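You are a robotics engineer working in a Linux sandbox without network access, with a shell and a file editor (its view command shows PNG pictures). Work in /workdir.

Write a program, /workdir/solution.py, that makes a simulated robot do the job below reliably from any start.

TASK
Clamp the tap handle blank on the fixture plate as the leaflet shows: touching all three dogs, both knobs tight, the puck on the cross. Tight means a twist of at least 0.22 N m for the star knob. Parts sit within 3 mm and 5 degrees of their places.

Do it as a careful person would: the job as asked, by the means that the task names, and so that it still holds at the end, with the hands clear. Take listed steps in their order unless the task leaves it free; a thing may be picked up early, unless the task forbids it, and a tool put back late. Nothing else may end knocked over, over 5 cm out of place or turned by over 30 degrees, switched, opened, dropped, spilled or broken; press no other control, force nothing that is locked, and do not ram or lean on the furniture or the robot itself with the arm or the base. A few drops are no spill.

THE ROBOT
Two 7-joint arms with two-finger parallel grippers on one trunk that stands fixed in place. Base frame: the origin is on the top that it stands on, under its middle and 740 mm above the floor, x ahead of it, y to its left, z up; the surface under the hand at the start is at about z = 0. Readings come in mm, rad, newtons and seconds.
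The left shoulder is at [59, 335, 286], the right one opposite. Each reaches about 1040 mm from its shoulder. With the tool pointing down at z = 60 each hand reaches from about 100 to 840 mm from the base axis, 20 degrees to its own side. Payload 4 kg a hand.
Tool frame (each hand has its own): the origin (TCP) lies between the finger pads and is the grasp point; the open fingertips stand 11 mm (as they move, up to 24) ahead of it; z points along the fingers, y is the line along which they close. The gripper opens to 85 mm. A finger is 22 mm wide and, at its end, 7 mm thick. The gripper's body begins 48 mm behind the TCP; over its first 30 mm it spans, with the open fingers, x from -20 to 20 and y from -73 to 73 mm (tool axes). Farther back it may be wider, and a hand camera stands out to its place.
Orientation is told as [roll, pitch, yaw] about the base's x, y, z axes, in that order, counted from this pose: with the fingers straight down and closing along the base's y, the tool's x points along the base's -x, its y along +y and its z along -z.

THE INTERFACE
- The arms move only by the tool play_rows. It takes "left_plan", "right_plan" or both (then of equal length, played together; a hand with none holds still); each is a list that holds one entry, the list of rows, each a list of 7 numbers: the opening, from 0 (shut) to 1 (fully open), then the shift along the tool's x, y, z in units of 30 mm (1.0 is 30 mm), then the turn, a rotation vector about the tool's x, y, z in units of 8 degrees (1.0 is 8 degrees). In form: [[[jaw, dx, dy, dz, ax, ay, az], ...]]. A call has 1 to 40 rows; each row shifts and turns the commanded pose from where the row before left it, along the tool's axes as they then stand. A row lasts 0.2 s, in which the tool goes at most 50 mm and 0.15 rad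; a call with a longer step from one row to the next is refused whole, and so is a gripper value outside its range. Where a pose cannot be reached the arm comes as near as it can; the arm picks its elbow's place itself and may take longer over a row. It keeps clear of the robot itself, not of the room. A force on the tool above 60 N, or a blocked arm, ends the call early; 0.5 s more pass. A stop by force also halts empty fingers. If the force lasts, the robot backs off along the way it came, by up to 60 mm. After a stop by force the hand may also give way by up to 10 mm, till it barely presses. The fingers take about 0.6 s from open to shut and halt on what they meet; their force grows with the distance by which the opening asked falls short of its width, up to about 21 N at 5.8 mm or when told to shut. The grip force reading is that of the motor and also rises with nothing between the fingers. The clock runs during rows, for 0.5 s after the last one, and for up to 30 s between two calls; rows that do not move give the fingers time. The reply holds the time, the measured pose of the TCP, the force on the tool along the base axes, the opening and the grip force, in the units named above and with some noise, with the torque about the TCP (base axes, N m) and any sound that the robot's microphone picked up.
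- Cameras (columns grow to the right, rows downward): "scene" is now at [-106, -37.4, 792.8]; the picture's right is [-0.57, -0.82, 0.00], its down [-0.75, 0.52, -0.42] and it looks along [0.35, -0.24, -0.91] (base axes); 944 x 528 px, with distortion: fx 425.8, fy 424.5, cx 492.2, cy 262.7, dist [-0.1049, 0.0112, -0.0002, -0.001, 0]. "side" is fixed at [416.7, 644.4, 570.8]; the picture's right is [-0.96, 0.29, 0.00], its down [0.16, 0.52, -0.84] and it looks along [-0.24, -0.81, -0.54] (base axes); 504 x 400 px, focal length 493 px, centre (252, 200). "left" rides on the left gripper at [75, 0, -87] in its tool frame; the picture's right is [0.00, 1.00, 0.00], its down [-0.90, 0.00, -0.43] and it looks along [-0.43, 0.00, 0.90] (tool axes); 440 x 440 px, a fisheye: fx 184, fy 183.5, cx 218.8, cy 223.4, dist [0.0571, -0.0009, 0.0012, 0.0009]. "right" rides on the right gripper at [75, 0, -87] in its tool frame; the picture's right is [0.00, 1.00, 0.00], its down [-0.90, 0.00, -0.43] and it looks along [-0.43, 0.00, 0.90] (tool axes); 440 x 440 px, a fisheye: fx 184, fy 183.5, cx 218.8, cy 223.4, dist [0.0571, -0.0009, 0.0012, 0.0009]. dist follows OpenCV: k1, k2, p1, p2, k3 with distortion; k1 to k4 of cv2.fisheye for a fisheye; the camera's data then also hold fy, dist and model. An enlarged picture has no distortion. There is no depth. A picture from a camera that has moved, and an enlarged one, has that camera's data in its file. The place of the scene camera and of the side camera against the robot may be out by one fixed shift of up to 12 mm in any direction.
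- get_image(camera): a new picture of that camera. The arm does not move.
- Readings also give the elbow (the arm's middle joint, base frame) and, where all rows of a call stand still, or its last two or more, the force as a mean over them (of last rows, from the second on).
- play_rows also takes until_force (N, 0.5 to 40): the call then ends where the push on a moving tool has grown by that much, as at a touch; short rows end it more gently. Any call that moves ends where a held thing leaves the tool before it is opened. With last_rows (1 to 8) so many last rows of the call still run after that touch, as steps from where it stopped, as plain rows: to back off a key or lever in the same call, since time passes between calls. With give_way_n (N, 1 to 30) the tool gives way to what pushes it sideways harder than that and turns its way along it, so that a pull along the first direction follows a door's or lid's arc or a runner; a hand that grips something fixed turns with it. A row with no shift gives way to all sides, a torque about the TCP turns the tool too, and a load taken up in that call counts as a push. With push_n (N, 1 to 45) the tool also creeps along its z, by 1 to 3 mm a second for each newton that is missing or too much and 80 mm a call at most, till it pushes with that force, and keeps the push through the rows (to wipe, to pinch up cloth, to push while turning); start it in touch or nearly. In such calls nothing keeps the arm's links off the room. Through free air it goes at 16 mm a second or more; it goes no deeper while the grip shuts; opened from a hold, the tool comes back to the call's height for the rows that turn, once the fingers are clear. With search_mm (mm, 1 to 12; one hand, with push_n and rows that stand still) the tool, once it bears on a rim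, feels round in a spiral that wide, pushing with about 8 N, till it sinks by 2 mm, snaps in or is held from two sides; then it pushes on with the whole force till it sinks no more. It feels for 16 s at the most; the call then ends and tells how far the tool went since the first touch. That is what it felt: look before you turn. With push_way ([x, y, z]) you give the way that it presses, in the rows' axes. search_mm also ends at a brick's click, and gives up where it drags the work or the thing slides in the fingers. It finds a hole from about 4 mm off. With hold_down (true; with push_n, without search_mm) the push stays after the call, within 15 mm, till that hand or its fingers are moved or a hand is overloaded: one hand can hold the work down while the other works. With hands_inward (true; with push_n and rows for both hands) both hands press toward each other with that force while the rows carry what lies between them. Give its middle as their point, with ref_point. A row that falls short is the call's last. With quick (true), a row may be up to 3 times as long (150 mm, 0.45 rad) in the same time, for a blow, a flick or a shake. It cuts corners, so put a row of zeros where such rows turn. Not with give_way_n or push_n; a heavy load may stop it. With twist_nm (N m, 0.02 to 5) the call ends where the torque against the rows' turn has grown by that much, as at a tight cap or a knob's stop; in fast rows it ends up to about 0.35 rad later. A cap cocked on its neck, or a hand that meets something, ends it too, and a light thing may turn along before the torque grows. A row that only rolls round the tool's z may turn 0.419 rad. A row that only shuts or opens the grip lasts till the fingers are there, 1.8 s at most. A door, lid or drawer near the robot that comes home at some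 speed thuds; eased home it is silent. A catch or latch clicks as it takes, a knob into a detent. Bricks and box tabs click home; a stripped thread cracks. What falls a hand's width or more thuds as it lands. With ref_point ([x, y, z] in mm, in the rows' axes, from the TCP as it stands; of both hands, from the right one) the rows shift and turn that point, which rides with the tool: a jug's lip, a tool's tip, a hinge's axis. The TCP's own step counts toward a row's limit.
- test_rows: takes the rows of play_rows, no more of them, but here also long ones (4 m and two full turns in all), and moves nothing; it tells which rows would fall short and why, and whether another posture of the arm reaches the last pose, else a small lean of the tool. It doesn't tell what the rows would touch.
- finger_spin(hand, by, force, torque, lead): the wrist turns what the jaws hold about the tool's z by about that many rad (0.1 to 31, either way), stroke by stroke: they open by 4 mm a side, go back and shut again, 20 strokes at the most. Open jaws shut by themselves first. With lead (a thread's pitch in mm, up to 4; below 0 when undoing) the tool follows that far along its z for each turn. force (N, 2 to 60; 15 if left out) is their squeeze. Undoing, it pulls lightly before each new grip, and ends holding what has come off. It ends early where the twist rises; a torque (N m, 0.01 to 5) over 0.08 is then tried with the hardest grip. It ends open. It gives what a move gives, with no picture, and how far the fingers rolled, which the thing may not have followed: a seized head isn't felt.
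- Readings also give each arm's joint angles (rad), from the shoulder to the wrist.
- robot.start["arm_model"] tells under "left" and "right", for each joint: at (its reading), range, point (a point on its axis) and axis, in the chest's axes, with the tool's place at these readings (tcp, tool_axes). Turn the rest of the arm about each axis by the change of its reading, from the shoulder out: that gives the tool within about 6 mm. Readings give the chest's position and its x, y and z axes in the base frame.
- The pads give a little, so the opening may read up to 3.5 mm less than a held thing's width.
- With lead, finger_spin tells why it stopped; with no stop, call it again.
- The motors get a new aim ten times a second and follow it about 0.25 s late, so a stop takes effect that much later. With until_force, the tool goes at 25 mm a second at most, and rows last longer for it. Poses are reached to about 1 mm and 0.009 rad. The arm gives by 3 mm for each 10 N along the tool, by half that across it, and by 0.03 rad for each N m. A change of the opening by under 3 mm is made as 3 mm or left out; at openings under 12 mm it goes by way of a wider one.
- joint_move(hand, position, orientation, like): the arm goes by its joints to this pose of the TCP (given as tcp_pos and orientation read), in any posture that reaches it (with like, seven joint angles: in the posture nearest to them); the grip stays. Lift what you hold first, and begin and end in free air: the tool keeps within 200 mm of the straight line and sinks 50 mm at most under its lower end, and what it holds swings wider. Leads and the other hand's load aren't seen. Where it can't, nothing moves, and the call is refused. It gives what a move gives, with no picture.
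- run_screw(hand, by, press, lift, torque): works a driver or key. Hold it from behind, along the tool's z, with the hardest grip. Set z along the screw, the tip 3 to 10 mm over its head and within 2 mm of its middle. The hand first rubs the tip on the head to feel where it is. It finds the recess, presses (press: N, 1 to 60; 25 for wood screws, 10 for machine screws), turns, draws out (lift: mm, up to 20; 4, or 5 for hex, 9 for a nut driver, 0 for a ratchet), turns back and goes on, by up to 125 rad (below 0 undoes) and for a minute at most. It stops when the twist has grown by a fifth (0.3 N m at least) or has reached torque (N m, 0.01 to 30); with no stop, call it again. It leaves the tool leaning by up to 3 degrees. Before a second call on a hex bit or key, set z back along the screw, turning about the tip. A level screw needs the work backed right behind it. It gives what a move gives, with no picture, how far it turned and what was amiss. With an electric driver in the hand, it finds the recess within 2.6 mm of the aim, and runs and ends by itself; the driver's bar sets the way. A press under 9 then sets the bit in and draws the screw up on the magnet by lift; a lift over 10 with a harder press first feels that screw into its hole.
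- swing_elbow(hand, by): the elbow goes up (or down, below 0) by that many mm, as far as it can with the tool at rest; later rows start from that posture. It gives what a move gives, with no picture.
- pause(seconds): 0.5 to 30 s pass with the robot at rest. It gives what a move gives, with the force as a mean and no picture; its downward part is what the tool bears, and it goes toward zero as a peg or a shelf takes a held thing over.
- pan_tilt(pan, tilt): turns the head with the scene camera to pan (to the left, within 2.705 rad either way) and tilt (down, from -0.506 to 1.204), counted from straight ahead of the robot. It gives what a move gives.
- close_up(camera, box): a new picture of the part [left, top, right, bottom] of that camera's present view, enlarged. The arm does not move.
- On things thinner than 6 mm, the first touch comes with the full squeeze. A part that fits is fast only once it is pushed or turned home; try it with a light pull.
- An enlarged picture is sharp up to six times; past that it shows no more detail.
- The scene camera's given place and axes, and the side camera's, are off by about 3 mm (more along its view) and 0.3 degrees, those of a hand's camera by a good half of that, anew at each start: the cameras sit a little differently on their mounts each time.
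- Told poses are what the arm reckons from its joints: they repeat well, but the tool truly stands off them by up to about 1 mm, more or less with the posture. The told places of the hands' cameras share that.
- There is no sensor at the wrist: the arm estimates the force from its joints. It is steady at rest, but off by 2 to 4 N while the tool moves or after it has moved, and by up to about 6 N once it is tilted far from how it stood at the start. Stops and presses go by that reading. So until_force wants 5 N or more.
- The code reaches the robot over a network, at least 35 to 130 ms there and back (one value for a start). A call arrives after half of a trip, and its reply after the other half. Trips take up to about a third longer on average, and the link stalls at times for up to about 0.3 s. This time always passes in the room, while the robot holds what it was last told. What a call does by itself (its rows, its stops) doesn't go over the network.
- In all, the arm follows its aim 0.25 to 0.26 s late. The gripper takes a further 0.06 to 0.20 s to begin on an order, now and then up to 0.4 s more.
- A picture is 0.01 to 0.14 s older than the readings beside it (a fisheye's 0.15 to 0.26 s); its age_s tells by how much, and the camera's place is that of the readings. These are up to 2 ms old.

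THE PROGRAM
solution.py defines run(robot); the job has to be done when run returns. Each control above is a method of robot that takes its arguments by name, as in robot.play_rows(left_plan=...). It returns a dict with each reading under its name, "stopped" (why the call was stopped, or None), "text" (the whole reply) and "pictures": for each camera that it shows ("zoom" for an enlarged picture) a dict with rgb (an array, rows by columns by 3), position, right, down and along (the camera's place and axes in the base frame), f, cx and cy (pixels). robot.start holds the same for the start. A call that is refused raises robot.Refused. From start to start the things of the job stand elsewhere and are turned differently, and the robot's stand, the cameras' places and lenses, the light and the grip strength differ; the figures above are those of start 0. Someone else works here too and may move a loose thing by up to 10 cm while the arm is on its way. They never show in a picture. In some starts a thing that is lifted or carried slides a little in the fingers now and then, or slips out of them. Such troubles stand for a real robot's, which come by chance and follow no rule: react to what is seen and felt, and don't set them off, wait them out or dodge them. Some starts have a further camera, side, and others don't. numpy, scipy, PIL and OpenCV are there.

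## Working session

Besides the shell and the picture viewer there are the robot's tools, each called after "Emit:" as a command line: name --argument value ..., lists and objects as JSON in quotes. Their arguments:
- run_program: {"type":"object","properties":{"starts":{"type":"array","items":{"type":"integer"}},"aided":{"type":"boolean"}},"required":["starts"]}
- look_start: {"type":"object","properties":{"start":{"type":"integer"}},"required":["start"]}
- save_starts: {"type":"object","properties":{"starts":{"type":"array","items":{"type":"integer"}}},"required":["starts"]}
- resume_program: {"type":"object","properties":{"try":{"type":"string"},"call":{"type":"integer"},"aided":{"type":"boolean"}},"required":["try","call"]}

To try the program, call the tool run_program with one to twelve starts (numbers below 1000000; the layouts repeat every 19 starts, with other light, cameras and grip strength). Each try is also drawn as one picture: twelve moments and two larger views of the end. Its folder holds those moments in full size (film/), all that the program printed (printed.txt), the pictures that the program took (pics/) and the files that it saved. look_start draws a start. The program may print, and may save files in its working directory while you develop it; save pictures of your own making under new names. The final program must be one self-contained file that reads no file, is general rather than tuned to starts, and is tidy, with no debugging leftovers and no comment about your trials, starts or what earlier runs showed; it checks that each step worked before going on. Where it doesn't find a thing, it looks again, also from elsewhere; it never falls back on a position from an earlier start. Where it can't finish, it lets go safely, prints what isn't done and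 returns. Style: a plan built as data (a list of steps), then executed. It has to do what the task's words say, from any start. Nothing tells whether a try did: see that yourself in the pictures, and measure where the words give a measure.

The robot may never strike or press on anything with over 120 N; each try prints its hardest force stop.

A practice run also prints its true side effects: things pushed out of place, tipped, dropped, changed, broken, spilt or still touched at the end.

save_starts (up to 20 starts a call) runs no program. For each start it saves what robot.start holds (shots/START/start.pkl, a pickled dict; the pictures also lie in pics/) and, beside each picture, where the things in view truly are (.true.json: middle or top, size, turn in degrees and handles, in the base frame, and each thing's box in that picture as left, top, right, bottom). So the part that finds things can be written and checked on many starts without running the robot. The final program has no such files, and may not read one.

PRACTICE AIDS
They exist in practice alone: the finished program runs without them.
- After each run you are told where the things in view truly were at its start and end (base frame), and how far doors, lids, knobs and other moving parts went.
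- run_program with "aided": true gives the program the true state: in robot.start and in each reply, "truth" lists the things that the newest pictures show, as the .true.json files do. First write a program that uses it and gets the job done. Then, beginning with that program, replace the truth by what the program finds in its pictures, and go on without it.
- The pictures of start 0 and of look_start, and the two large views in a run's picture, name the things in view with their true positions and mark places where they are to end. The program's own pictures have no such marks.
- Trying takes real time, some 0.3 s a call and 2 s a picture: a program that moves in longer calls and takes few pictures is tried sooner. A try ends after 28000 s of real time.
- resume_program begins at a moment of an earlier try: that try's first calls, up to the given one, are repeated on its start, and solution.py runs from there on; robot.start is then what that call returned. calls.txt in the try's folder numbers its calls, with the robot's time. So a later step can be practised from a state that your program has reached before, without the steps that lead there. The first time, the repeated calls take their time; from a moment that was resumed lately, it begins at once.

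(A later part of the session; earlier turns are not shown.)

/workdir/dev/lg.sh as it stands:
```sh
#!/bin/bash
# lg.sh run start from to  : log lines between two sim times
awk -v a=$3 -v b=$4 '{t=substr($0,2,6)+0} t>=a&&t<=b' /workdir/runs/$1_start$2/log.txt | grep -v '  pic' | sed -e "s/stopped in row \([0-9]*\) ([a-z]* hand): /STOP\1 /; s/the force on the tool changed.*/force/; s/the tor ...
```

Emit:
run_program --starts '[97,100,109,113,95,98]' --aided true

```text
start 97: the program ran to its end; ended at 809 s after 367 calls; force stops 0; side effects: none; picture: runs/028_start97/film.png
truly, at the start (base frame, mm): fixture plate middle [220.0, -100.0, 35.0], turned -90.0 degrees; brass stop dog middle [284.0, 282.0, 30.0], turned 72.0 degrees; brass stop dog middle [279.0, 244.0, 30.0], turned 173.0 degrees; brass stop dog middle [269.0, 104.0, 30.0], turned -154.0 degrees; fiberboard spoil strip middle [315.0, -543.0, 26.0], turned -2.0 degrees; walnut tap handle blank middle [317.0, -456.0, 34.0], turned -2.0 degrees; touch-off puck middle [322.0, 105.0, 20.0], turned -11.0 degrees; heel post middle [90.0, 264.0, 11.0], turned -93.0 degrees; clamp bar middle [260.0, -376.0, 28.0], turned -92.0 degrees; heel post middle [271.0, 146.0, 35.0], turned -169.0 degrees; clamp bar middle [380.0, -379.0, 28.0], turned -92.0 degrees; star knob middle [364.0, 263.0, 24.0], turned -146.0 degrees; star knob middle [218.0, 136.0, 24.0], turned 83.0 degrees; fixture leaflet middle [497.0, -71.0, 133.0], turned -86.0 degrees; pin board middle [250.0, 200.0, 14.0], turned -93.0 degrees
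truly, at the end (base frame, mm): fixture plate middle [220.0, -100.0, 35.0], turned -90.0 degrees; brass stop dog middle [245.0, 35.0, 22.0], turned 65.0 degrees; brass stop dog middle [290.0, -55.0, 22.0], turned -165.0 degrees; brass stop dog middle [290.0, -190.0, 22.0], turned -109.0 degrees; fiberboard spoil strip middle [255.0, -98.0, 22.0], turned 90.0 degrees; walnut tap handle blank middle [255.0, -98.0, 38.0], turned 90.0 degrees; touch-off puck middle [322.0, 105.0, 20.0], turned -11.0 degrees; heel post middle [90.0, 264.0, 11.0], turned -93.0 degrees; clamp bar middle [260.0, -376.0, 28.0], turned -92.0 degrees; heel post middle [155.0, -10.0, 27.0], turned -152.0 degrees; clamp bar middle [380.0, -379.0, 28.0], turned -92.0 degrees; star knob middle [364.0, 263.0, 24.0], turned -146.0 degrees; star knob middle [218.0, 136.0, 24.0], turned 83.0 degrees; blue towel middle [122.0, -697.0, 24.0], its own corners [[118.0, -642.0, 1.0], [-6.0, -675.0, 15.0], [117.0, -745.0, 48.0], [249.0, -610.0, 1.0]], 22% lying open; folded green t-shirt middle [93.0, 716.0, 29.0], turned -89.0 degrees; folded green t-shirt middle [110.0, 721.0, 9.0], turned -91.0 degrees
403s Trouble with "put the post at (90, -65)": the fingers met something on their way to the post
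438s Trouble with "put the post at (90, -65)": the right hand did not arrive (it fell short)
444s Trouble with "put the post at (90, -65)": the fingers met something on their way to the post
483s Trouble with "put the post at (90, -65)": the fingers met something on their way to the post
521s Trouble with "put the post at (90, -65)": the fingers met something on their way to the post
560s Trouble with "put the post at (90, -65)": the fingers met something on their way to the post
602s Trouble with "put the post at (90, -65)": the fingers met something on their way to the post
645s Trouble with "put the post at (90, -65)": the fingers met something on their way to the post
684s Trouble with "put the post at (90, -65)": the fingers met something on their way to the post
723s Trouble with "put the post at (90, -65)": the fingers met something on their way to the post
761s Trouble with "put the post at (90, -65)": the fingers met something on their way to the post
800s Trouble with "put the post at (90, -65)": the fingers met something on their way to the post
809s Not done: put the post at (90, -65); put the bar at (-90, -20); put the bar at (90, -20); put the knob at (-90, -20); put the knob at (90, -20); snug the blank at (-2.4, 34.9); square the bar at (-90,
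sim 809s real 1291s cpu 53s calls 367 pics 112 mem 221

start 100: the program ran to its end; ended at 743 s after 483 calls; force stops 0; side effects: none; picture: runs/028_start100/film.png
truly, at the start (base frame, mm): fixture plate middle [270.0, -150.0, 35.0], turned -90.0 degrees; brass stop dog middle [262.0, 41.0, 18.0], turned -121.0 degrees; brass stop dog middle [220.0, 258.0, 18.0], turned 22.0 degrees; brass stop dog middle [405.0, 9.0, 8.0], turned 1.0 degrees; fiberboard spoil strip middle [292.0, -557.0, 26.0], turned 0.0 degrees; walnut tap handle blank middle [292.0, -470.0, 34.0], turned 0.0 degrees; touch-off puck middle [314.0, 64.0, 20.0], turned 33.0 degrees; heel post middle [271.0, 262.0, 15.0], turned 178.0 degrees; clamp bar middle [231.0, -392.0, 28.0], turned -90.0 degrees; heel post middle [404.0, 103.0, 35.0], turned 166.0 degrees; clamp bar middle [351.0, -391.0, 28.0], turned -90.0 degrees; star knob middle [373.0, 228.0, 24.0], turned 27.0 degrees; star knob middle [386.0, 157.0, 24.0], turned -86.0 degrees; fixture leaflet middle [569.0, -278.0, 133.0], turned -93.0 degrees; pin board middle [290.0, 150.0, 14.0], turned -90.0 degrees; stock board middle [292.0, -472.0, 11.0], turned -90.0 degrees
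truly, at the end (base frame, mm): fixture plate middle [270.0, -150.0, 35.0], turned -90.0 degrees; brass stop dog middle [295.0, -15.0, 22.0], turned -124.0 degrees; brass stop dog middle [341.0, -105.0, 22.0], turned 15.0 degrees; brass stop dog middle [340.0, -240.0, 22.0], turned 34.0 degrees; fiberboard spoil strip middle [305.0, -148.0, 22.0], turned 90.0 degrees; walnut tap handle blank middle [305.0, -148.0, 38.0], turned 90.0 degrees; touch-off puck middle [314.0, 64.0, 20.0], turned 33.0 degrees; heel post middle [205.0, -240.0, 27.0], turned -113.0 degrees; clamp bar middle [246.0, -241.0, 56.0], turned -90.0 degrees; heel post middle [206.0, -60.0, 27.0], turned 77.0 degrees; clamp bar middle [246.0, -61.0, 56.0], turned -90.0 degrees; star knob middle [250.0, -60.0, 81.0], turned 30.0 degrees; star knob middle [232.0, -20.0, 30.0], turned 121.0 degrees; folded green t-shirt middle [144.0, 666.0, 29.0], turned -89.0 degrees; folded green t-shirt middle [161.0, 671.0, 9.0], turned -91.0 degrees; blue towel middle [172.0, -747.0, 24.0], its own corners [[167.0, -692.0, 1.0], [44.0, -725.0, 15.0], [166.0, -795.0, 48.0], [298.0, -660.0, 1.0]], 22% lying open
700s Trouble with "put the knob at (90, -20)": there is no way to take the knob
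704s Trouble with "put the knob at (90, -20)": there is no way to take the knob
708s Trouble with "put the knob at (90, -20)": there is no way to take the knob
711s Trouble with "put the knob at (90, -20)": there is no way to take the knob
714s Trouble with "put the knob at (90, -20)": there is no way to take the knob
718s Trouble with "put the knob at (90, -20)": there is no way to take the knob
721s Trouble with "put the knob at (90, -20)": there is no way to take the knob
724s Trouble with "put the knob at (90, -20)": there is no way to take the knob
728s Trouble with "put the knob at (90, -20)": there is no way to take the knob
731s Trouble with "put the knob at (90, -20)": there is no way to take the knob
734s Trouble with "put the knob at (90, -20)": there is no way to take the knob
738s Trouble with "put the knob at (90, -20)": there is no way to take the knob
743s Not done: put the knob at (90, -20); snug the blank at (-2.4, 34.9); square the bar at (-90, -20); square the bar at (90, -20); tighten the knob at (-90, -20); tighten the knob at (90, -20); verify th
sim 743s real 1281s cpu 42s calls 483 pics 151 mem 221

start 109: the program ran to its end; ended at 165 s after 96 calls; force stops 0; side effects: none; picture: runs/028_start109/film.png
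truly, at the start (base frame, mm): fixture plate middle [268.0, -79.0, 35.0], turned 164.0 degrees; brass stop dog middle [184.0, 353.0, 30.0], turned 92.0 degrees; brass stop dog middle [243.0, 290.0, 27.0], turned -20.0 degrees; brass stop dog middle [133.0, 228.0, 8.0], turned -96.0 degrees; fiberboard spoil strip middle [303.0, -452.0, 26.0], turned 8.0 degrees; walnut tap handle blank middle [291.0, -366.0, 34.0], turned 8.0 degrees; touch-off puck middle [279.0, 140.0, 16.0], turned -82.0 degrees; heel post middle [455.0, 248.0, 11.0], turned 85.0 degrees; clamp bar middle [221.0, -297.0, 28.0], turned -82.0 degrees; heel post middle [138.0, 209.0, 11.0], turned 85.0 degrees; clamp bar middle [340.0, -281.0, 28.0], turned -82.0 degrees; star knob middle [392.0, 321.0, 24.0], turned -12.0 degrees; star knob middle [358.0, 189.0, 24.0], turned -145.0 degrees; fixture leaflet middle [570.0, -15.0, 133.0], turned -90.0 degrees; green t-shirt middle [548.0, 728.0, 48.0], its own corners (two of the hem, then the upper outer ends) [[642.0, 736.0, 7.0], [537.0, 708.0, 6.0], [629.0, 857.0, 16.0], [617.0, 668.0, 5.0]], the middle of its top edge [438.0, 760.0, 9.0], 12% lying open; shirt tub middle [540.0, 750.0, 43.0], turned -90.0 degrees
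truly, at the end (base frame, mm): fixture plate middle [268.0, -79.0, 35.0], turned 164.0 degrees; brass stop dog middle [184.0, 353.0, 30.0], turned 92.0 degrees; brass stop dog middle [243.0, 290.0, 27.0], turned -20.0 degrees; brass stop dog middle [133.0, 228.0, 8.0], turned -96.0 degrees; fiberboard spoil strip middle [303.0, -452.0, 26.0], turned 8.0 degrees; walnut tap handle blank middle [291.0, -366.0, 34.0], turned 8.0 degrees; touch-off puck middle [279.0, 140.0, 16.0], turned -82.0 degrees; heel post middle [455.0, 248.0, 11.0], turned 85.0 degrees; clamp bar middle [221.0, -297.0, 28.0], turned -82.0 degrees; heel post middle [138.0, 209.0, 11.0], turned 85.0 degrees; clamp bar middle [340.0, -281.0, 28.0], turned -82.0 degrees; star knob middle [392.0, 321.0, 24.0], turned -12.0 degrees; star knob middle [358.0, 189.0, 24.0], turned -145.0 degrees; pin board middle [286.0, 248.0, 14.0], turned -94.0 degrees; folded green t-shirt middle [144.0, 766.0, 29.0], turned -89.0 degrees; folded green t-shirt middle [161.0, 771.0, 9.0], turned -91.0 degrees
155s Trouble with "put the dog at (-135, 25)": the fingers met something on their way to the dog
156s Trouble with "put the dog at (-135, 25)": the right hand did not arrive (it fell short)
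157s Trouble with "put the dog at (-135, 25)": the right hand did not arrive (it fell short)
158s Trouble with "put the dog at (-135, 25)": the right hand did not arrive (it fell short)
159s Trouble with "put the dog at (-135, 25)": the right hand did not arrive (it fell short)
159s Trouble with "put the dog at (-135, 25)": the right hand did not arrive (it fell short)
160s Trouble with "put the dog at (-135, 25)": the right hand did not arrive (it fell short)
161s Trouble with "put the dog at (-135, 25)": the right hand did not arrive (it fell short)
162s Trouble with "put the dog at (-135, 25)": the right hand did not arrive (it fell short)
163s Trouble with "put the dog at (-135, 25)": the right hand did not arrive (it fell short)
163s Trouble with "put the dog at (-135, 25)": the right hand did not arrive (it fell short)
164s Trouble with "put the dog at (-135, 25)": the right hand did not arrive (it fell short)
165s Trouble on the way to rest: the right hand did not arrive (it fell short)
165s Not done: put the dog at (-135, 25); put the dog at (-45, 70); put the dog at (90, 70); put the strip at (-2.4, 34.9); snug the strip at (-2.4, 34.9); put the blank at (-2.4, 34.9); snug the blank at 
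sim 165s real 307s cpu 24s calls 96 pics 41 mem 221

start 113: the program ran to its end; ended at 1057 s after 667 calls; force stops 0; side effects: none; picture: runs/028_start113/film.png
truly, at the start (base frame, mm): fixture plate middle [270.0, -100.0, 35.0], turned -90.0 degrees; brass stop dog middle [169.0, 242.0, 18.0], turned 7.0 degrees; brass stop dog middle [160.0, 174.0, 13.0], turned 102.0 degrees; brass stop dog middle [246.0, 192.0, 30.0], turned -72.0 degrees; fiberboard spoil strip middle [289.0, -501.0, 26.0], turned -1.0 degrees; walnut tap handle blank middle [291.0, -414.0, 34.0], turned -1.0 degrees; touch-off puck middle [278.0, 74.0, 14.0], turned -12.0 degrees; heel post middle [200.0, 296.0, 35.0], turned -66.0 degrees; clamp bar middle [232.0, -336.0, 28.0], turned -91.0 degrees; heel post middle [333.0, 121.0, 35.0], turned -146.0 degrees; clamp bar middle [352.0, -337.0, 28.0], turned -91.0 degrees; star knob middle [418.0, 115.0, 12.0], turned 66.0 degrees; star knob middle [321.0, 177.0, 24.0], turned -90.0 degrees; fixture leaflet middle [568.0, -43.0, 133.0], turned -88.0 degrees; pin board middle [290.0, 200.0, 14.0], turned -90.0 degrees; stock board middle [291.0, -416.0, 11.0], turned -91.0 degrees
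truly, at the end (base frame, mm): fixture plate middle [272.0, -98.0, 35.0], turned -90.0 degrees; brass stop dog middle [342.0, -53.0, 22.0], turned 50.0 degrees; brass stop dog middle [342.0, -188.0, 22.0], turned 106.0 degrees; brass stop dog middle [297.0, 37.0, 22.0], turned -56.0 degrees; fiberboard spoil strip middle [307.0, -96.0, 22.0], turned 90.0 degrees; walnut tap handle blank middle [307.0, -96.0, 38.0], turned 90.0 degrees; touch-off puck middle [307.0, -96.0, 58.0], turned -37.0 degrees; heel post middle [207.0, -188.0, 27.0], turned 10.0 degrees; clamp bar middle [248.0, -189.0, 56.0], turned -90.0 degrees; heel post middle [207.0, -8.0, 27.0], turned -133.0 degrees; clamp bar middle [248.0, -8.0, 56.0], turned -89.0 degrees; star knob middle [252.0, -188.0, 73.0], turned 117.0 degrees; star knob middle [252.0, -8.0, 73.0], turned -68.0 degrees; blue towel middle [172.0, -697.0, 24.0], its own corners [[168.0, -642.0, 1.0], [44.0, -675.0, 15.0], [167.0, -745.0, 48.0], [299.0, -610.0, 1.0]], 22% lying open; folded green t-shirt middle [143.0, 716.0, 29.0], turned -89.0 degrees; folded green t-shirt middle [160.0, 721.0, 9.0], turned -91.0 degrees
971s Trouble with "put the puck at (-2.4, 34.9)": the fingers met something on their way to the puck
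1025s Trouble with "put the puck at (-2.4, 34.9)": the fingers met something on their way to the puck
1056s The blank is clamped.
sim 1056s real 2149s cpu 50s calls 667 pics 171 mem 221

start 95: the program ran to its end; ended at 875 s after 549 calls; force stops 0; side effects: none; picture: runs/028_start95/film.png
truly, at the start (base frame, mm): fixture plate middle [247.0, -143.0, 35.0], turned 168.0 degrees; brass stop dog middle [181.0, 112.0, 30.0], turned 21.0 degrees; brass stop dog middle [401.0, 197.0, 30.0], turned 150.0 degrees; brass stop dog middle [271.0, 208.0, 18.0], turned -171.0 degrees; fiberboard spoil strip middle [300.0, -611.0, 26.0], turned -1.0 degrees; walnut tap handle blank middle [302.0, -524.0, 34.0], turned -1.0 degrees; touch-off puck middle [271.0, 13.0, 20.0], turned -90.0 degrees; heel post middle [177.0, 6.0, 35.0], turned -9.0 degrees; clamp bar middle [244.0, -444.0, 28.0], turned -91.0 degrees; heel post middle [320.0, 164.0, 23.0], turned 40.0 degrees; clamp bar middle [364.0, -447.0, 28.0], turned -91.0 degrees; star knob middle [333.0, 109.0, 24.0], turned -9.0 degrees; star knob middle [329.0, 33.0, 24.0], turned -134.0 degrees; fixture leaflet middle [558.0, -214.0, 133.0], turned -91.0 degrees; pin board middle [290.0, 100.0, 14.0], turned -90.0 degrees; green t-shirt middle [548.0, 578.0, 48.0], its own corners (two of the hem, then the upper outer ends) [[642.0, 586.0, 7.0], [537.0, 559.0, 6.0], [628.0, 707.0, 16.0], [617.0, 518.0, 5.0]], the middle of its top edge [437.0, 610.0, 9.0], 12% lying open
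truly, at the end (base frame, mm): fixture plate middle [247.0, -143.0, 35.0], turned 168.0 degrees; brass stop dog middle [277.0, -221.0, 22.0], turned 38.0 degrees; brass stop dog middle [375.0, -195.0, 22.0], turned 152.0 degrees; brass stop dog middle [144.0, -194.0, 22.0], turned -116.0 degrees; fiberboard spoil strip middle [242.0, -177.0, 22.0], turned -12.0 degrees; walnut tap handle blank middle [242.0, -177.0, 38.0], turned -12.0 degrees; touch-off puck middle [242.0, -177.0, 58.0], turned -88.0 degrees; heel post middle [348.0, -97.0, 27.0], turned -66.0 degrees; clamp bar middle [164.0, -100.0, 56.0], turned 168.0 degrees; heel post middle [172.0, -61.0, 27.0], turned -97.0 degrees; clamp bar middle [340.0, -138.0, 56.0], turned 168.0 degrees; star knob middle [163.0, -105.0, 73.0], turned 71.0 degrees; star knob middle [339.0, -142.0, 73.0], turned -108.0 degrees; folded green t-shirt middle [143.0, 616.0, 29.0], turned -89.0 degrees; folded green t-shirt middle [160.0, 621.0, 9.0], turned -91.0 degrees; stock board middle [302.0, -526.0, 11.0], turned -91.0 degrees
582s Trouble with "put the knob at (90, -20)": something has moved at the knob
874s The blank is clamped.
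sim 874s real 1637s cpu 36s calls 549 pics 144 mem 221

start 98: the program ran to its end; ended at 747 s after 490 calls; force stops 0; side effects: none; picture: runs/028_start98/film.png
truly, at the start (base frame, mm): fixture plate middle [270.0, -150.0, 35.0], turned -90.0 degrees; brass stop dog middle [235.0, 293.0, 8.0], turned 180.0 degrees; brass stop dog middle [413.0, 150.0, 18.0], turned 43.0 degrees; brass stop dog middle [245.0, 154.0, 30.0], turned -118.0 degrees; fiberboard spoil strip middle [306.0, -557.0, 26.0], turned -2.0 degrees; walnut tap handle blank middle [308.0, -470.0, 34.0], turned -2.0 degrees; touch-off puck middle [332.0, 39.0, 15.0], turned -8.0 degrees; heel post middle [193.0, 258.0, 23.0], turned 80.0 degrees; clamp bar middle [251.0, -390.0, 28.0], turned -92.0 degrees; heel post middle [279.0, 52.0, 35.0], turned 165.0 degrees; clamp bar middle [371.0, -394.0, 28.0], turned -92.0 degrees; star knob middle [426.0, 208.0, 14.0], turned 49.0 degrees; star knob middle [164.0, 96.0, 12.0], turned 40.0 degrees; fixture leaflet middle [570.0, -167.0, 133.0], turned -89.0 degrees; pin board middle [290.0, 150.0, 14.0], turned -90.0 degrees; stock board middle [308.0, -472.0, 11.0], turned -92.0 degrees
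truly, at the end (base frame, mm): fixture plate middle [270.0, -150.0, 35.0], turned -90.0 degrees; brass stop dog middle [341.0, -240.0, 22.0], turned -44.0 degrees; brass stop dog middle [341.0, -105.0, 22.0], turned -12.0 degrees; brass stop dog middle [295.0, -15.0, 22.0], turned -67.0 degrees; fiberboard spoil strip middle [305.0, -148.0, 22.0], turned 90.0 degrees; walnut tap handle blank middle [305.0, -148.0, 38.0], turned 90.0 degrees; touch-off puck middle [332.0, 39.0, 15.0], turned -8.0 degrees; heel post middle [205.0, -240.0, 27.0], turned 152.0 degrees; clamp bar middle [247.0, -59.0, 56.0], turned -90.0 degrees; heel post middle [205.0, -60.0, 27.0], turned -178.0 degrees; clamp bar middle [247.0, -239.0, 56.0], turned -90.0 degrees; star knob middle [250.0, -60.0, 81.0], turned -150.0 degrees; star knob middle [227.0, -97.0, 30.0], turned 25.0 degrees; folded green t-shirt middle [144.0, 666.0, 29.0], turned -89.0 degrees; folded green t-shirt middle [161.0, 671.0, 9.0], turned -91.0 degrees; blue towel middle [172.0, -747.0, 24.0], its own corners [[167.0, -692.0, 1.0], [44.0, -725.0, 15.0], [166.0, -795.0, 48.0], [298.0, -660.0, 1.0]], 22% lying open
699s Trouble with "put the knob at (90, -20)": there is no way to take the knob
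702s Trouble with "put the knob at (90, -20)": there is no way to take the knob
706s Trouble with "put the knob at (90, -20)": there is no way to take the knob
709s Trouble with "put the knob at (90, -20)": there is no way to take the knob
713s Trouble with "put the knob at (90, -20)": there is no way to take the knob
717s Trouble with "put the knob at (90, -20)": there is no way to take the knob
721s Trouble with "put the knob at (90, -20)": there is no way to take the knob
725s Trouble with "put the knob at (90, -20)": there is no way to take the knob
729s Trouble with "put the knob at (90, -20)": there is no way to take the knob
733s Trouble with "put the knob at (90, -20)": there is no way to take the knob
737s Trouble with "put the knob at (90, -20)": there is no way to take the knob
741s Trouble with "put the knob at (90, -20)": there is no way to take the knob
747s Not done: put the knob at (90, -20); snug the blank at (-2.4, 34.9); square the bar at (-90, -20); square the bar at (90, -20); tighten the knob at (-90, -20); tighten the knob at (90, -20); verify th
sim 747s real 1341s cpu 41s calls 490 pics 154 mem 221
```

```bash
cd /workdir; dev/lg.sh 028 97 365 486 250
```

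```text
[366.4 c231] R 4 jaw 67 -> [231.7 -16.4 118.5] [0.1 -0.2 -150.] F [0.2 -1. 1.5] Tz -0.25 w 67.6 j [0.8 0.4 -0.4 2.1 0.2 0.7 -0.8] 
[366.4 c232] HANDVIEW [275.4 -55.4 29.] 42
[367.6 c233] R 2 jaw 67 -> [210.8 -41. 119.] [0. 0. -150.1] F [-0.5 0.8 0.4] Tz 0.01 w 67.6 j [0.8 0.4 -0.4 2.2 0.2 0.6 -0.8] 
[367.6 c234] HANDVIEW [275.3 -190.4 29.] 42
[369.2 c235] R 4 jaw 67 -> [193.1 -150.2 141.6] [0.6 -14.8 -150.1] F [1. 0.6 -0.3] Tz -0.22 w 67.6 j [0.5 0.3 -0.4 2.2 0. 0.9 -0.4] 
[369.2 c236] GAPS blank [0.22, 0.34, 0.06] pic 76 dog tilts ['0', '0', '0']
[369.2 c236] STEP put the post at (-90, -65) cpu 28
[369.2 c236] PICK right post [270.5 145.1 35.2] T0.0 h-2.4 cost 2.2 width 22 lean 15 15 to [154.5 -10.3 18.]
[372.0 c237] R 9 jaw 31 -> [289.5 139.2 115.8] [0.4 -14.8 162.4] F [-0.1 0.2 -0.7] Tz -0.19 w 31.6 j [0.8 0.8 -0.2 1.4 -0.1 1. -1.3] 
[372.0 c238] REVIEW post moved [0.1 -0. 0.] err [-0.4 -0.9 0.2] trueT0 yaw-169.0 [0.25, 0.56, 0.72, 0.0] lost []
[374.5 c239] R 9 jaw 31 UF7.0 -> [279.8 142.4 79.] [0. -15.4 162.6] F [1.2 0.8 0.7] Tz -0.05 w 31.6 j [0.8 0.8 -0.2 1.5 -0.1 0.9 -1.2] 
[376.4 c240] R 6 jaw 31 UF7.0 -> [274.4 144. 54.5] [-0.1 -14.9 162.6] F [0.1 3.2 0.9] Tz 0.04 w 31.6 j [0.9 0.8 -0.2 1.5 -0.1 0.9 -1.2] 
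[377.4 c241] R 1 jaw 0 -> [274.5 144. 54.5] [-0.1 -14.9 162.6] F [0.1 3.3 1.2] Tz 0.05 w 22.0 j [0.9 0.8 -0.2 1.5 -0.1 0.9 -1.2] 
[378.8 c242] R 4 jaw 0 UF12 -> [274.3 143.9 69.7] [-0.1 -14.9 162.6] F [-1.1 2.2 -1.3] Tz -0.26 w 22.0 j [0.9 0.8 -0.2 1.5 -0.1 0.9 -1.2] 
[379.9 c243] R 3 jaw 0 -> [274.1 144.4 130.4] [-0.1 -14.9 162.6] F [-0.9 0.4 -0.8] Tz -0.15 w 22.0 j [0.9 0.7 -0.2 1.4 -0.1 1. -1.3] 
[381.8 c244] R 6 jaw 0 -> [157.9 -10.3 129.7] [0. -14.9 179.9] F [1.2 1.5 0.9] Tz -0.03 w 22.0 j [0.8 0.4 -0.3 2. -0.1 0.8 -1.] 
[381.8 c245] HOLD post shift [0. 0. 0.] turn [0. 0. 0.] | old err [-1.1 -0.3 0.4] trueT0 yaw-152.0 | new err [-1.1 -0.3 0.4] trueT0 yaw-152.0 sup 0.55 0.56 pic 78
[381.8 c246] PLATE [0.77, 0.77] elev 49 moved [-0.5 -0.5] err [-1.1 -0.8 -0.] trueT0 yaw-90.0
[383.2 c247] R 2 jaw 0 -> [157.8 -9.9 129.6] [-0.1 -14.9 179.7] F [0.7 1.5 1.6] Tz -0.04 w 22.0 j [0.8 0.4 -0.3 2. -0.1 0.8 -1.] 
[386.6 c248] R 14 jaw 0 UF7.0 -> [158.9 -11.6 66.] [-0.1 -14.9 179.7] F [-0.3 -1. 1.8] Tz -0.14 w 22.0 j [0.8 0.6 -0.3 2.1 -0.1 0.6 -1.] 
[387.6 c249] R 2 jaw 0 -> [158.2 -10.8 64.6] [-0.1 -14.9 179.7] F [0.3 -1.8 2.1] Tz -0.13 w 22.0 j [0.8 0.6 -0.3 2.1 -0.1 0.6 -1.] 
[389.4 c250] R 6 jaw 0 UF6 -> [158.3 -10.4 46.6] [0. -15.3 179.8] F [0.4 -0.7 2.2] Tz -0.11 w 22.0 j [0.8 0.6 -0.3 2.1 -0.1 0.5 -1.] STOP6 force
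[389.4 c250] LOWER left 0.0 plate moved [-0.5 -0.5] -0.14
[389.4 c250] SEAT True post err [-0.8 -0.4 0.3] trueT0 yaw-152.0
[390.4 c251] R 1 jaw 31 -> [158.3 -10.5 46.5] [0. -15.3 179.8] F [0.1 -0.9 1.5] Tz -0.13 w 31.3 j [0.8 0.6 -0.3 2.1 -0.1 0.5 -1.] 
[391.6 c252] R 3 jaw 31 -> [176.8 -10.5 113.6] [0. -15.2 179.8] F [0.6 -0.5 -0.5] Tz -0.08 w 31.3 j [0.8 0.5 -0.3 2. -0.1 0.8 -1.] 
[391.6 c252] INSPECT post [154.2 -10.4 27.3] T0.0 h179.8 {'expected': np.True_}
[393.4 c253] R 6 jaw 31 -> [134.9 -20.7 127.2] [0.1 0.1 -150.1] F [-1.1 1. -1.] Tz -0.31 w 31.3 j [1.1 0.3 -0.3 2.2 0.2 0.7 -1.] 
[396.0 c255] R 9 jaw 31 -> [199.2 -35.7 126.2] [0.2 -0.3 150.1] F [-1.6 -0.6 0.7] Tz -0.12 w 31.3 j [1.1 0.3 -0.1 2.2 0. 0.7 -1.7] 
[396.0 c256] found post [154.3 -10.9 27.8] T0.0 h-176.9 err [-0.7 -0.9 0.8] trueT0 yaw-152.0 [0.8]
[396.0 c256] STEP put the post at (90, -65) cpu 28
[396.0 c256] PARK ['post [88.4 264.4 10.5] T89.4 h-130.4']
[396.0 c256] PICK right post [88.4 264.4 10.5] T89.4 h-130.4 cost 11.3 width 9.5 lean 15 15 to [160.4 -123.1 29.]
[400.0 c257] R 9 jaw 18 -> [108.8 235.5 115.7] [-15. -0.3 177.] F [-1.7 -1.9 0.3] Tz -0.31 w 18.3 j [1.4 0.7 -0.1 1.6 0.1 0.6 -1.6] 
[400.0 c258] REVIEW post moved [0.7 -1. 0.] err [-0.9 -0.6 -0.5] trueT90 yaw-93.0 [0.71, 0.0] lost []
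[403.4 c259] R 14 jaw 18 UF7.0 -> [110.8 248.5 63.1] [-14.9 -0.7 176.6] F [0.2 -1. -0.1] Tz -0.04 w 18.3 j [1.4 0.8 -0.1 1.6 0.1 0.5 -1.6] 
[403.4 c259] PRINT Trouble with "put the post at (90, -65)": the fingers met something on their way to the post
[404.6 c260] R 3 jaw 18 -> [110.6 231.7 126.1] [-15. -0.7 176.6] F [-1. 0. 0.6] Tz -0.25 w 18.3 j [1.4 0.6 -0.2 1.6 0.1 0.6 -1.6] 
[404.6 c260] INSPECT post [89.1 263.4 10.5] T89.4 h-130.8 {'expected': True}
[412.4 c261] R 36 jaw 18 -> [227.9 -626. 335.5] [0.2 -0.2 119.6] F [-0.3 0.1 1.] Tz -0.1 w 18.3 j [-0.5 0.1 0.6 1.7 -0. 1.4 0.1] 
[419.0 c262] L 29 jaw 25 -> [134.7 188.5 161.7] [29.5 -5.5 28.4] F [-0.2 0.5 0.1] Tz 0.02 w 25.7 j [0.8 0.4 -0.4 2.2 0.1 1.2 1.3] 
[424.7 c264] L 25 jaw 25 -> [135.5 191.8 147.4] [-29.5 5.9 -151.5] F [-0.4 -0.2 0.9] Tz 0.07 w 25.7 j [1.4 0.4 0.3 2.2 -0. 1.1 -1.6] 
[424.7 c265] found post [87.8 265.1 9.7] T89.4 h-130.2 err [-2.2 1.1 -1.3] trueT90 yaw-93.0 [0.66]
[424.7 c265] STEP put the post at (90, -65) cpu 30
[424.7 c265] PARK ['post [87.8 265.1 9.7] T89.4 h-130.2']
[424.7 c265] PICK right post [87.8 265.1 9.7] T89.4 h-130.2 cost 15.2 width 9.5 lean 15 15 to [160.4 -123.1 29.]
[430.7 c266] L 17 jaw 25 -> [228.2 625.3 334.9] [0. 0. -120.] F [0. -0.4 -0.3] Tz 0.04 w 25.7 j [-0.2 0.1 1. 1.7 -0.1 1.4 0.1] 
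[438.1 c267] R 37 jaw 18 -> [110.6 235. 193.3] [-14.9 -0.2 176.9] F [-0.3 1. 1.] Tz -0.08 w 18.3 j [1.3 0.5 -0.2 1.5 0.1 0.8 -1.6] 
[438.1 c267] PRINT Trouble with "put the post at (90, -65)": the right hand did not arrive (it fell short)
[438.1 c267] STEP put the post at (90, -65) cpu 32
[438.1 c267] PARK ['post [87.8 265.1 9.7] T89.4 h-130.2']
[438.1 c267] PICK right post [87.8 265.1 9.7] T89.4 h-130.2 cost 19.2 width 9.5 lean 15 15 to [160.4 -123.1 29.]
[440.7 c268] R 3 jaw 18 -> [109.1 235.3 115.9] [-15. -0.8 177.4] F [-1.2 0.1 0.4] Tz -0.32 w 18.3 j [1.3 0.7 -0.2 1.6 0.2 0.6 -1.6] 
[440.7 c269] REVIEW post moved [0.7 -1.7 0.] err [-1.5 -0.7 -1.3] trueT90 yaw-93.0 [0.72] lost []
[443.9 c270] R 14 jaw 18 UF7.0 -> [110.6 247.1 65.1] [-15. -0.8 176.9] F [0.5 0.5 2.4] Tz -0.04 w 18.3 j [1.4 0.8 -0.2 1.6 0.2 0.5 -1.7] 
[443.9 c270] PRINT Trouble with "put the post at (90, -65)": the fingers met something on their way to the post
[445.1 c271] R 3 jaw 18 -> [109.7 230.8 128.5] [-15. -0.8 176.9] F [-0.1 0. 1.] Tz -0.31 w 18.3 j [1.4 0.6 -0.2 1.7 0.1 0.6 -1.6] 
[445.1 c271] INSPECT post [88.5 263.3 9.7] T89.4 h-130.6 {'expected': True}
[452.9 c272] R 36 jaw 18 -> [226.6 -625.7 337.1] [-0.4 0.1 119.9] F [-1.4 -1.1 1.6] Tz -0.45 w 18.3 j [-0.5 0.1 0.6 1.7 -0. 1.4 0.1] 
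[459.3 c273] L 29 jaw 25 -> [136.1 187.4 161.6] [29.5 -6.1 28.8] F [-0.6 0.2 0.5] Tz 0.07 w 25.7 j [1. 0.3 -0.2 2.2 0.1 1.2 1.3] 
[465.2 c275] L 25 jaw 25 -> [134.7 192. 146.6] [-29.3 5.4 -151.9] F [-0.5 -0.4 0.] Tz 0.03 w 25.7 j [1.5 0.4 0.4 2.2 -0.1 1.1 -1.5] 
[465.2 c276] identify 0.5 post [88.1 263.7 12.1] T92.8 h32.1
[465.2 c276] found post [87.9 264.8 9.] T89.4 h-131.3 err [-2.1 0.8 -2.] trueT90 yaw-93.0 [0.48]
[465.2 c276] STEP put the post at (90, -65) cpu 34
[465.2 c276] PARK ['post [87.9 264.8 9.] T89.4 h-131.3']
[465.2 c276] PICK right post [87.9 264.8 9.] T89.4 h-131.3 cost 23.3 width 9.5 lean 15 15 to [160.4 -123.1 29.]
[471.6 c277] L 17 jaw 25 -> [228.6 624.4 338.4] [-0.1 0.2 -119.8] F [-0.3 -0.8 0.6] Tz 0.13 w 25.7 j [-0.1 0.1 1.1 1.7 -0.1 1.4 0.1] 
[479.6 c278] R 37 jaw 18 -> [109.9 234. 115.] [-15. -0.4 175.7] F [-0.6 -0.2 1.2] Tz 0.05 w 18.3 j [1.4 0.7 -0.2 1.7 0.2 0.6 -1.7] 
[479.6 c279] REVIEW post moved [0.3 -1.2 0.] err [-1.8 -0.4 -2.] trueT90 yaw-93.0 [0.7] lost []
[482.8 c280] R 14 jaw 18 UF7.0 -> [110.3 247.4 67.3] [-15. -0.7 176.5] F [-1.1 -0.2 0.9] Tz -0.07 w 18.3 j [1.4 0.8 -0.2 1.6 0.2 0.5 -1.7] 
[482.8 c280] PRINT Trouble with "put the post at (90, -65)": the fingers met something on their way to the post
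[484.0 c281] R 3 jaw 18 -> [109.8 230.4 129.6] [-15. -0.7 176.6] F [-3.1 0.7 0.3] Tz -0.15 w 18.3 j [1.3 0.6 -0.2 1.7 0.2 0.6 -1.7] 
[484.0 c281] INSPECT post [88.2 263.6 9.] T89.4 h-130.6 {'expected': True}
```

```bash
cd /workdir; dev/lg.sh 028 109 130 159 260
```

```text
[132.9 c72] L 4 jaw 85 -> [434.5 231.8 118.2] [-0.1 0.1 -150.] F [-1.8 -0.9 0.2] Tz 0.14 w 85.1 j [0.4 0.4 0.2 2. -0.2 0.7 -0.6] 
[134.8 c74] L 6 jaw 85 -> [421.2 162.5 118.6] [-0.2 -0.2 180.] F [-0.4 -0.1 -0.5] Tz 0.16 w 85.1 j [0.5 0.5 0.1 1.9 -0.1 0.7 -0.4] 
[134.8 c75] identify 0.58 post [455.5 246.8 11.8] T89.4 h79.3
[134.8 c75] found post [455.5 246.8 11.8] T89.4 h79.3 err [0.5 -1.2 0.8] trueT90 yaw85.0 [0.11]
[134.8 c75] INSPECT post [132.8 203.4 26.6] T95.0 h-0.0 {}
[137.7 c76] L 9 jaw 85 -> [142.1 176. 146.7] [-27. -13.2 -177.] F [-0.1 -0.7 0.4] Tz 0.06 w 85.1 j [1.1 0.4 0. 2.2 -0. 1.1 -1.1] 
[139.4 c78] L 5 jaw 85 -> [44. 146.3 160.9] [-17.2 -24.8 153.8] F [-0.5 -0.3 0.6] Tz -0.11 w 85.1 j [1.2 0.3 -0.2 2.2 -0.1 1.1 -0.8] 
[139.4 c79] identify 0.57 post [138. 208.8 11.7] T90.1 h-90.5
[139.4 c79] found post [138. 208.8 11.7] T90.1 h-90.5 err [0. -0.2 0.7] trueT90 yaw85.0 [0.11]
[139.4 c79] STEP put the dog at (-135, 25) cpu 23
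[139.4 c79] PICK right dog [184.4 352.7 30.6] T0.0 h3.3 cost 2.5 width 16 lean 0 0 to [391.2 -139.8 18.]
[145.1 c80] L 21 jaw 85 -> [228.8 625.5 335.7] [0. -0.3 -119.7] F [-0.5 -1.4 0.2] Tz -0.11 w 85.1 j [-0.3 0.1 0.8 1.7 -0.1 1.4 0.1] 
[151.7 c81] R 31 jaw 25 -> [192.8 348.5 120.1] [-0.3 -0.1 -73.1] F [0.4 1. 0.4] Tz 0.06 w 24.8 j [1.3 1.2 -0.4 0.6 0.3 1.5 0.4] 
[151.7 c82] REVIEW dog moved [-1.7 0.7 0.] err [-1.3 0.4 0.6] trueT0 yaw92.0 [0.57, 0.0] lost []
[154.5 c83] R 10 jaw 25 UF7.0 -> [183.8 352.3 81.] [0.1 -0.3 -72.2] F [-0.4 0.3 2.5] Tz 0.08 w 24.8 j [1.3 1.2 -0.4 0.6 0.3 1.4 0.4] 
[155.4 c84] R 7 jaw 25 UF7.0 -> [183.4 353. 77.] [0.3 0.1 -72.2] F [-1.3 1. 1.8] Tz 0.01 w 24.8 j [1.3 1.2 -0.4 0.6 0.3 1.4 0.4] 
[155.4 c84] PRINT Trouble with "put the dog at (-135, 25)": the fingers met something on their way to the dog
[156.2 c85] R 3 jaw 25 -> [183.7 352.7 79.9] [0.3 0.1 -72.2] F [0.4 1.5 2.] Tz 0.0 w 24.8 j [1.3 1.2 -0.4 0.6 0.3 1.4 0.4] 
[156.2 c85] PRINT Trouble with "put the dog at (-135, 25)": the right hand did not arrive (it fell short)
[157.0 c86] R 3 jaw 25 -> [183.7 352.7 79.8] [0.2 0.1 -72.2] F [0.6 1.6 2.1] Tz -0.01 w 24.8 j [1.3 1.2 -0.4 0.6 0.3 1.4 0.4] 
[157.0 c86] PRINT Trouble with "put the dog at (-135, 25)": the right hand did not arrive (it fell short)
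[157.8 c87] R 3 jaw 25 -> [183.7 352.7 79.8] [0.2 0.1 -72.2] F [0.6 1.6 2.1] Tz -0.01 w 24.8 j [1.3 1.2 -0.4 0.6 0.3 1.4 0.4] 
[157.8 c87] PRINT Trouble with "put the dog at (-135, 25)": the right hand did not arrive (it fell short)
[158.6 c88] R 3 jaw 25 -> [183.7 352.7 79.8] [0.2 0.1 -72.2] F [0.6 1.6 2.1] Tz -0.01 w 24.8 j [1.3 1.2 -0.4 0.6 0.3 1.4 0.4] 
[158.6 c88] PRINT Trouble with "put the dog at (-135, 25)": the right hand did not arrive (it fell short)
```

```bash
cd /workdir; grep -l test_rows dev/*.py runs/*/solution.py runs/*/calls.txt 2>/dev/null | head; cat dev/adhoc.py; sed -n 80,86p runs/028_start109/calls.txt | cut -c1-300; ls runs | tr '\n' ' '
```

```text
dev/e1.py
dev/e6.py
runs/004_start0/solution.py
runs/010_start16/solution.py
runs/014_start19/solution.py
runs/015_start19/solution.py
runs/015_start21/solution.py
runs/017_start38/solution.py
runs/017_start39/solution.py
runs/017_start40/solution.py
import numpy as np
from scipy.spatial.transform import Rotation
np.set_printoptions(precision=1, suppress=True, linewidth=200)
class A:
    def __init__(s, robot, side, jaw):
        s.r, s.side, s.jaw, s.reply = robot, side, jaw, robot.start
    @property
    def R(s): return Rotation.from_euler('xyz', s.reply[s.side+'_orientation']).as_matrix() @ np.diag([-1.,1,-1])
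    @property
    def p(s): return np.array(s.reply[s.side+'_tcp_pos'])
    def row(s, m=(0,0,0), d=(0,0,0)): return [s.jaw/85, *[float(a)/30 for a in m], *[float(a)/8 for a in d]]
    def play(s, rows, tag='', **k):
        s.reply = s.r.play_rows(**{s.side+'_plan':[rows]}, **k); s.show(tag); return s.reply['stopped']
    def move(s, v, step=20, tag='', **k):
        v=np.array(v,float); n=int(np.linalg.norm(v)//step)+1
        return s.play([s.row(v@s.R/n)]*n+[s.row()], tag, **k)
    def roll(s, deg, lead=0, step=23.9, tag='', **k):
        n=int(abs(deg)//step)+1
        return s.play([s.row((0,0,lead*deg/360/n),(0,0,deg/n))]*n, tag, **k)
    def truth(s, *names):
        return ' '.join(f"{x['name'].split()[-1]}{[int(c) for c in x['centre']]}y{x['yaw']:.0f}t{x['tilt']:.0f}" for x in s.reply.get('truth',[]) if any(n in x['name'] for n in names))
    names=('blank','plate')
    def show(s, tag):
        r=s.reply
        print(f"{r['time_s']:.1f} {tag}", s.p, np.degrees(r[s.side+'_orientation']), 'F', np.array(r[s.side+'_wrist_force']), (r['stopped'] or '')[-60:], s.truth(*s.names).replace(', ',' '))
80 145.1 s play_rows
81 151.7 s play_rows
82 151.8 s close_up
83 154.5 s play_rows
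84 155.4 s play_rows
85 156.2 s play_rows
86 157.0 s play_rows
002_start0 003_start7 004_start0 005_start2 006_start16 007_start16 008_start16 009_start16 010_start16 011_start16 012_start16 013_start16 014_start19 015_start19 015_start21 016_start21 017_start38 017_start39 017_start40 017_start41 017_start42 017_start43 017_start44 017_start45 017_start46 017_start47 019_start40 019_start48 019_start49 019_start50 019_start51 019_start52 019_start53 019_start54 019_start55 019_start56 020_start16 020_start9 021_start16 021_start4 021_start6 021_start9 022_start57 022_start58 022_start59 022_start60 022_start62 022_start64 022_start65 022_start67 022_start71 022_start75 023_start65 024_start65 025_start65 026_start65 027_start76 027_start78 027_start81 027_start84 027_start85 027_start90 028_start100 028_start109 028_start113 028_start95 028_start97 028_start98 
```

```bash
cd /workdir; grep -E "STEP|PICK|PARK|PRINT|ASIDE|found|SEAT|HOLD knob|PLATE" runs/028_start100/log.txt | awk '{t=substr($0,2,6)+0} t>=600&&t<=705' | cut -c1-230; echo; grep -E "STEP|PICK|PARK|PRINT|ASIDE|found|SEAT|HOLD knob|PLATE" runs/028_start98/log.txt | awk '{t=substr($0,2,6)+0} t>=560&&t<=703' | cut -c1-230
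```

```text
[ 603.9 c363]  PLATE [0.83, 0.83] elev 57 moved [ 1.  -0.2] err [ 0.8 -0.5 -0. ] trueT0 yaw-90.0
[ 610.0 c367]  SEAT True bar err [-0.8  0.1 -0. ] trueT0 yaw-90.0
[ 616.0 c373]   found bar [246.8 -61.6  55.5] T0.0 h-0.2 err [-0.2 -0.6 -0.5] trueT0 yaw-90.0 [0.64]
[ 616.0 c373] STEP put the bar at (90, -20) cpu 36
[ 616.0 c373]  PICK right bar [ 231.5 -393.    27.6] T0.0 h0.6 cost 5.7 width 24 lean 16 16 to [ 250.9 -240.5   50. ]
[ 629.7 c383]  PLATE [0.72, 0.72] elev 49 moved [ 0.1 -0.3] err [ 0.9 -0.8 -0. ] trueT0 yaw-90.0
[ 635.8 c387]  SEAT True bar err [ 0.4 -0.  -0.3] trueT0 yaw-90.0
[ 642.0 c393]   found bar [ 246.6 -241.7   56.5] T0.0 h-0.1 err [ 0.6 -0.7  0.5] trueT0 yaw-90.0 [0.62]
[ 642.0 c393] STEP put the knob at (-90, -20) cpu 36
[ 642.0 c393]  PICK right knob [386.3 156.9  23.4] T0.0 h-26.0 cost 0.8 width 37.5 lean 0 0 to [250.9 -60.8  69. ]
[ 657.8 c402]  HOLD knob shift [0. 0. 0.] turn [0. 0. 0.] | old err [-0.5 -0.   0.3] trueT0 yaw-90.0 | new err [-0.5 -0.   0.3] trueT0 yaw-90.0 sup 0.59 0.58 pic 116
[ 657.8 c403]  PLATE [0.69, 0.69] elev 65 moved [0.1 0.6] err [ 1.  -0.2 -0. ] trueT0 yaw-90.0
[ 662.0 c406]  SEAT True knob err [-0.5 -0.3  0.4] trueT0 yaw-91.0
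[ 666.2 c411]   NOT found
[ 670.7 c415]   NOT found
[ 677.1 c421]   found knob [232.3 -20.6  28.9] T178.1 h-178.8 err [ 0.3 -0.6 -1.1] trueT180 yaw121.0 [0.26]
[ 677.1 c421] STEP put the knob at (-90, -20) cpu 40
[ 677.1 c421]  PICK right knob [373.7 227.6  24.9] T0.0 h-33.0 cost 10.7 width 37.5 lean 0 0 to [250.9 -60.2  69. ]
[ 692.5 c430]  HOLD knob shift [0. 0. 0.] turn [0. 0. 0.] | old err [0.8 0.1 0.9] trueT1 yaw30.0 | new err [0.8 0.1 0.9] trueT1 yaw30.0 sup 0.58 0.6 pic 126
[ 692.5 c431]  PLATE [0.7, 0.7] elev 65 moved [-0.1  0.1] err [ 0.9 -0.1 -0. ] trueT0 yaw-90.0
[ 695.5 c433]  SEAT True knob err [0.4 0.9 1. ] trueT1 yaw30.0
[ 699.6 c438]   found knob [250.6 -60.6  81.1] T0.0 h-150.3 err [ 0.6 -0.6  0.1] trueT0 yaw30.0 [0.65]
[ 699.6 c438] STEP put the knob at (90, -20) cpu 40
[ 699.6 c438]  PARK ['knob [232.2 -20.6  28.9] T178.1 h-178.7']
[ 699.6 c438] PRINT Trouble with "put the knob at (90, -20)": there is no way to take the knob
[ 704.2 c442]   found knob [231.9 -20.8  29.2] T178.1 h-179.3 err [-0.1 -0.8 -0.8] trueT180 yaw121.0 [0.59]
[ 704.2 c442] STEP put the knob at (90, -20) cpu 40
[ 704.2 c442]  PARK ['knob [231.9 -20.8  29.2] T178.1 h-179.3']
[ 704.2 c442] PRINT Trouble with "put the knob at (90, -20)": there is no way to take the knob

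[ 564.5 c350]   found bar [247.  -59.6  55.9] T0.0 h-0.6 err [-0.  -0.6 -0.1] trueT0 yaw-90.0 [0.6]
[ 564.5 c350] STEP put the bar at (90, -20) cpu 32
[ 564.5 c350]  PICK right bar [ 371.2 -393.    27.6] T0.0 h-1.9 cost 4.1 width 24 lean 8 8 to [ 250.3 -239.5   50. ]
[ 578.7 c360]  PLATE [0.78, 0.78] elev 57 moved [ 0.6 -0.4] err [ 1.2 -0.  -0. ] trueT0 yaw-90.0
[ 584.7 c364]  SEAT True bar err [ 0.1 -0.5  0.3] trueT0 yaw-90.0
[ 590.2 c370]   found bar [ 246.5 -239.2   56.7] T0.0 h-0.5 err [-0.5 -0.2  0.7] trueT0 yaw-90.0 [0.61]
[ 590.2 c370] STEP put the knob at (-90, -20) cpu 33
[ 590.2 c370]  PICK right knob [163.   97.5   8.9] T0.0 h41.0 cost 12.8 width 37.5 lean 0 0 to [251.7 -59.9  69. ]
[ 609.1 c379]  HOLD knob shift [0. 0. 0.] turn [0. 0. 0.] | old err [-0.7 -1.4 -3.5] trueT4 yaw-90.0 | new err [-0.7 -1.4 -3.5] trueT4 yaw-90.0 sup 0.52 0.55 pic 110
[ 609.1 c380]  PLATE [0.71, 0.71] elev 65 moved [-0.6  0.1] err [ 0.6  0.1 -0. ] trueT0 yaw-90.0
[ 612.0 c382]  SEAT True knob err [-1.3 -0.7 -3.1] trueT4 yaw-90.0
[ 616.1 c387]   NOT found
[ 620.7 c391]   NOT found
[ 627.1 c397]   NOT found
[ 630.7 c401]   NOT found
[ 635.2 c405]   found knob [227.7 -97.2  29.1] T179.7 h144.9 err [ 0.7 -0.2 -0.9] trueT180 yaw25.0 [0.09]
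[ 635.2 c405] STEP put the knob at (-90, -20) cpu 38
[ 635.2 c405]  PARK ['knob [426.1 208.3  14.8] T47.9 h48.6', 'knob [227.7 -97.2  29.1] T179.7 h144.9']
[ 635.2 c405]  PICK left knob [426.1 208.3  14.8] T47.9 h48.6 cost 7.5 width 37.5 lean 26 30 to [ 228.1 -172.3   18. ]
[ 665.3 c416]  HOLD knob shift [0. 0. 0.] turn [0. 0. 0.] | old err [ 0.3 -0.7  2.3] trueT2 yaw-150.0 | new err [ 0.3 -0.7  2.3] trueT2 yaw-150.0 sup 0.59 0.63 pic 124
[ 665.3 c417]  PLATE [0.49, 0.49] elev 34 moved [0. 0.] err [ 0.6  0.1 -0. ] trueT0 yaw-90.0
[ 680.0 c428]   found knob [ 227.1 -170.4   31. ] T0.0 h149.7 err [0.1 0.6 1. ] trueT0 yaw-150.0 [0.68]
[ 680.0 c428] STEP put the knob at (-90, -20) cpu 38
[ 680.0 c428]  PICK left knob [ 227.1 -170.4   31. ] T0.0 h149.7 cost 10.3 width 37.5 lean 0 0 to [250.9 -59.9  69. ]
[ 691.6 c437]  HOLD knob shift [0. 0. 0.] turn [0. 0. 0.] | old err [0.  0.3 1.5] trueT0 yaw-150.0 | new err [0.  0.3 1.5] trueT0 yaw-150.0 sup 0.55 0.57 pic 129
[ 691.6 c438]  PLATE [0.69, 0.69] elev 64 moved [-0.4  0.7] err [ 0.3  0.8 -0. ] trueT0 yaw-90.0
[ 694.6 c440]  SEAT True knob err [-0.2 -0.1  1.3] trueT0 yaw-150.0
[ 698.7 c445]   found knob [250.2 -58.8  80.2] T0.0 h-150.4 err [ 0.2  1.2 -0.8] trueT0 yaw-150.0 [0.64]
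[ 698.7 c445] STEP put the knob at (90, -20) cpu 39
[ 698.7 c445]  PARK ['knob [227.2 -96.6  29.1] T179.7 h145.0']
[ 698.7 c445] PRINT Trouble with "put the knob at (90, -20)": there is no way to take the knob
[ 702.2 c449]   found knob [226.9 -96.6  29. ] T179.7 h145.3 err [-0.1  0.4 -1. ] trueT180 yaw25.0 [0.59]
[ 702.2 c449] STEP put the knob at (90, -20) cpu 39
[ 702.2 c449]  PARK ['knob [226.9 -96.6  29. ] T179.7 h145.3']
[ 702.2 c449] PRINT Trouble with "put the knob at (90, -20)": there is no way to take the knob
```

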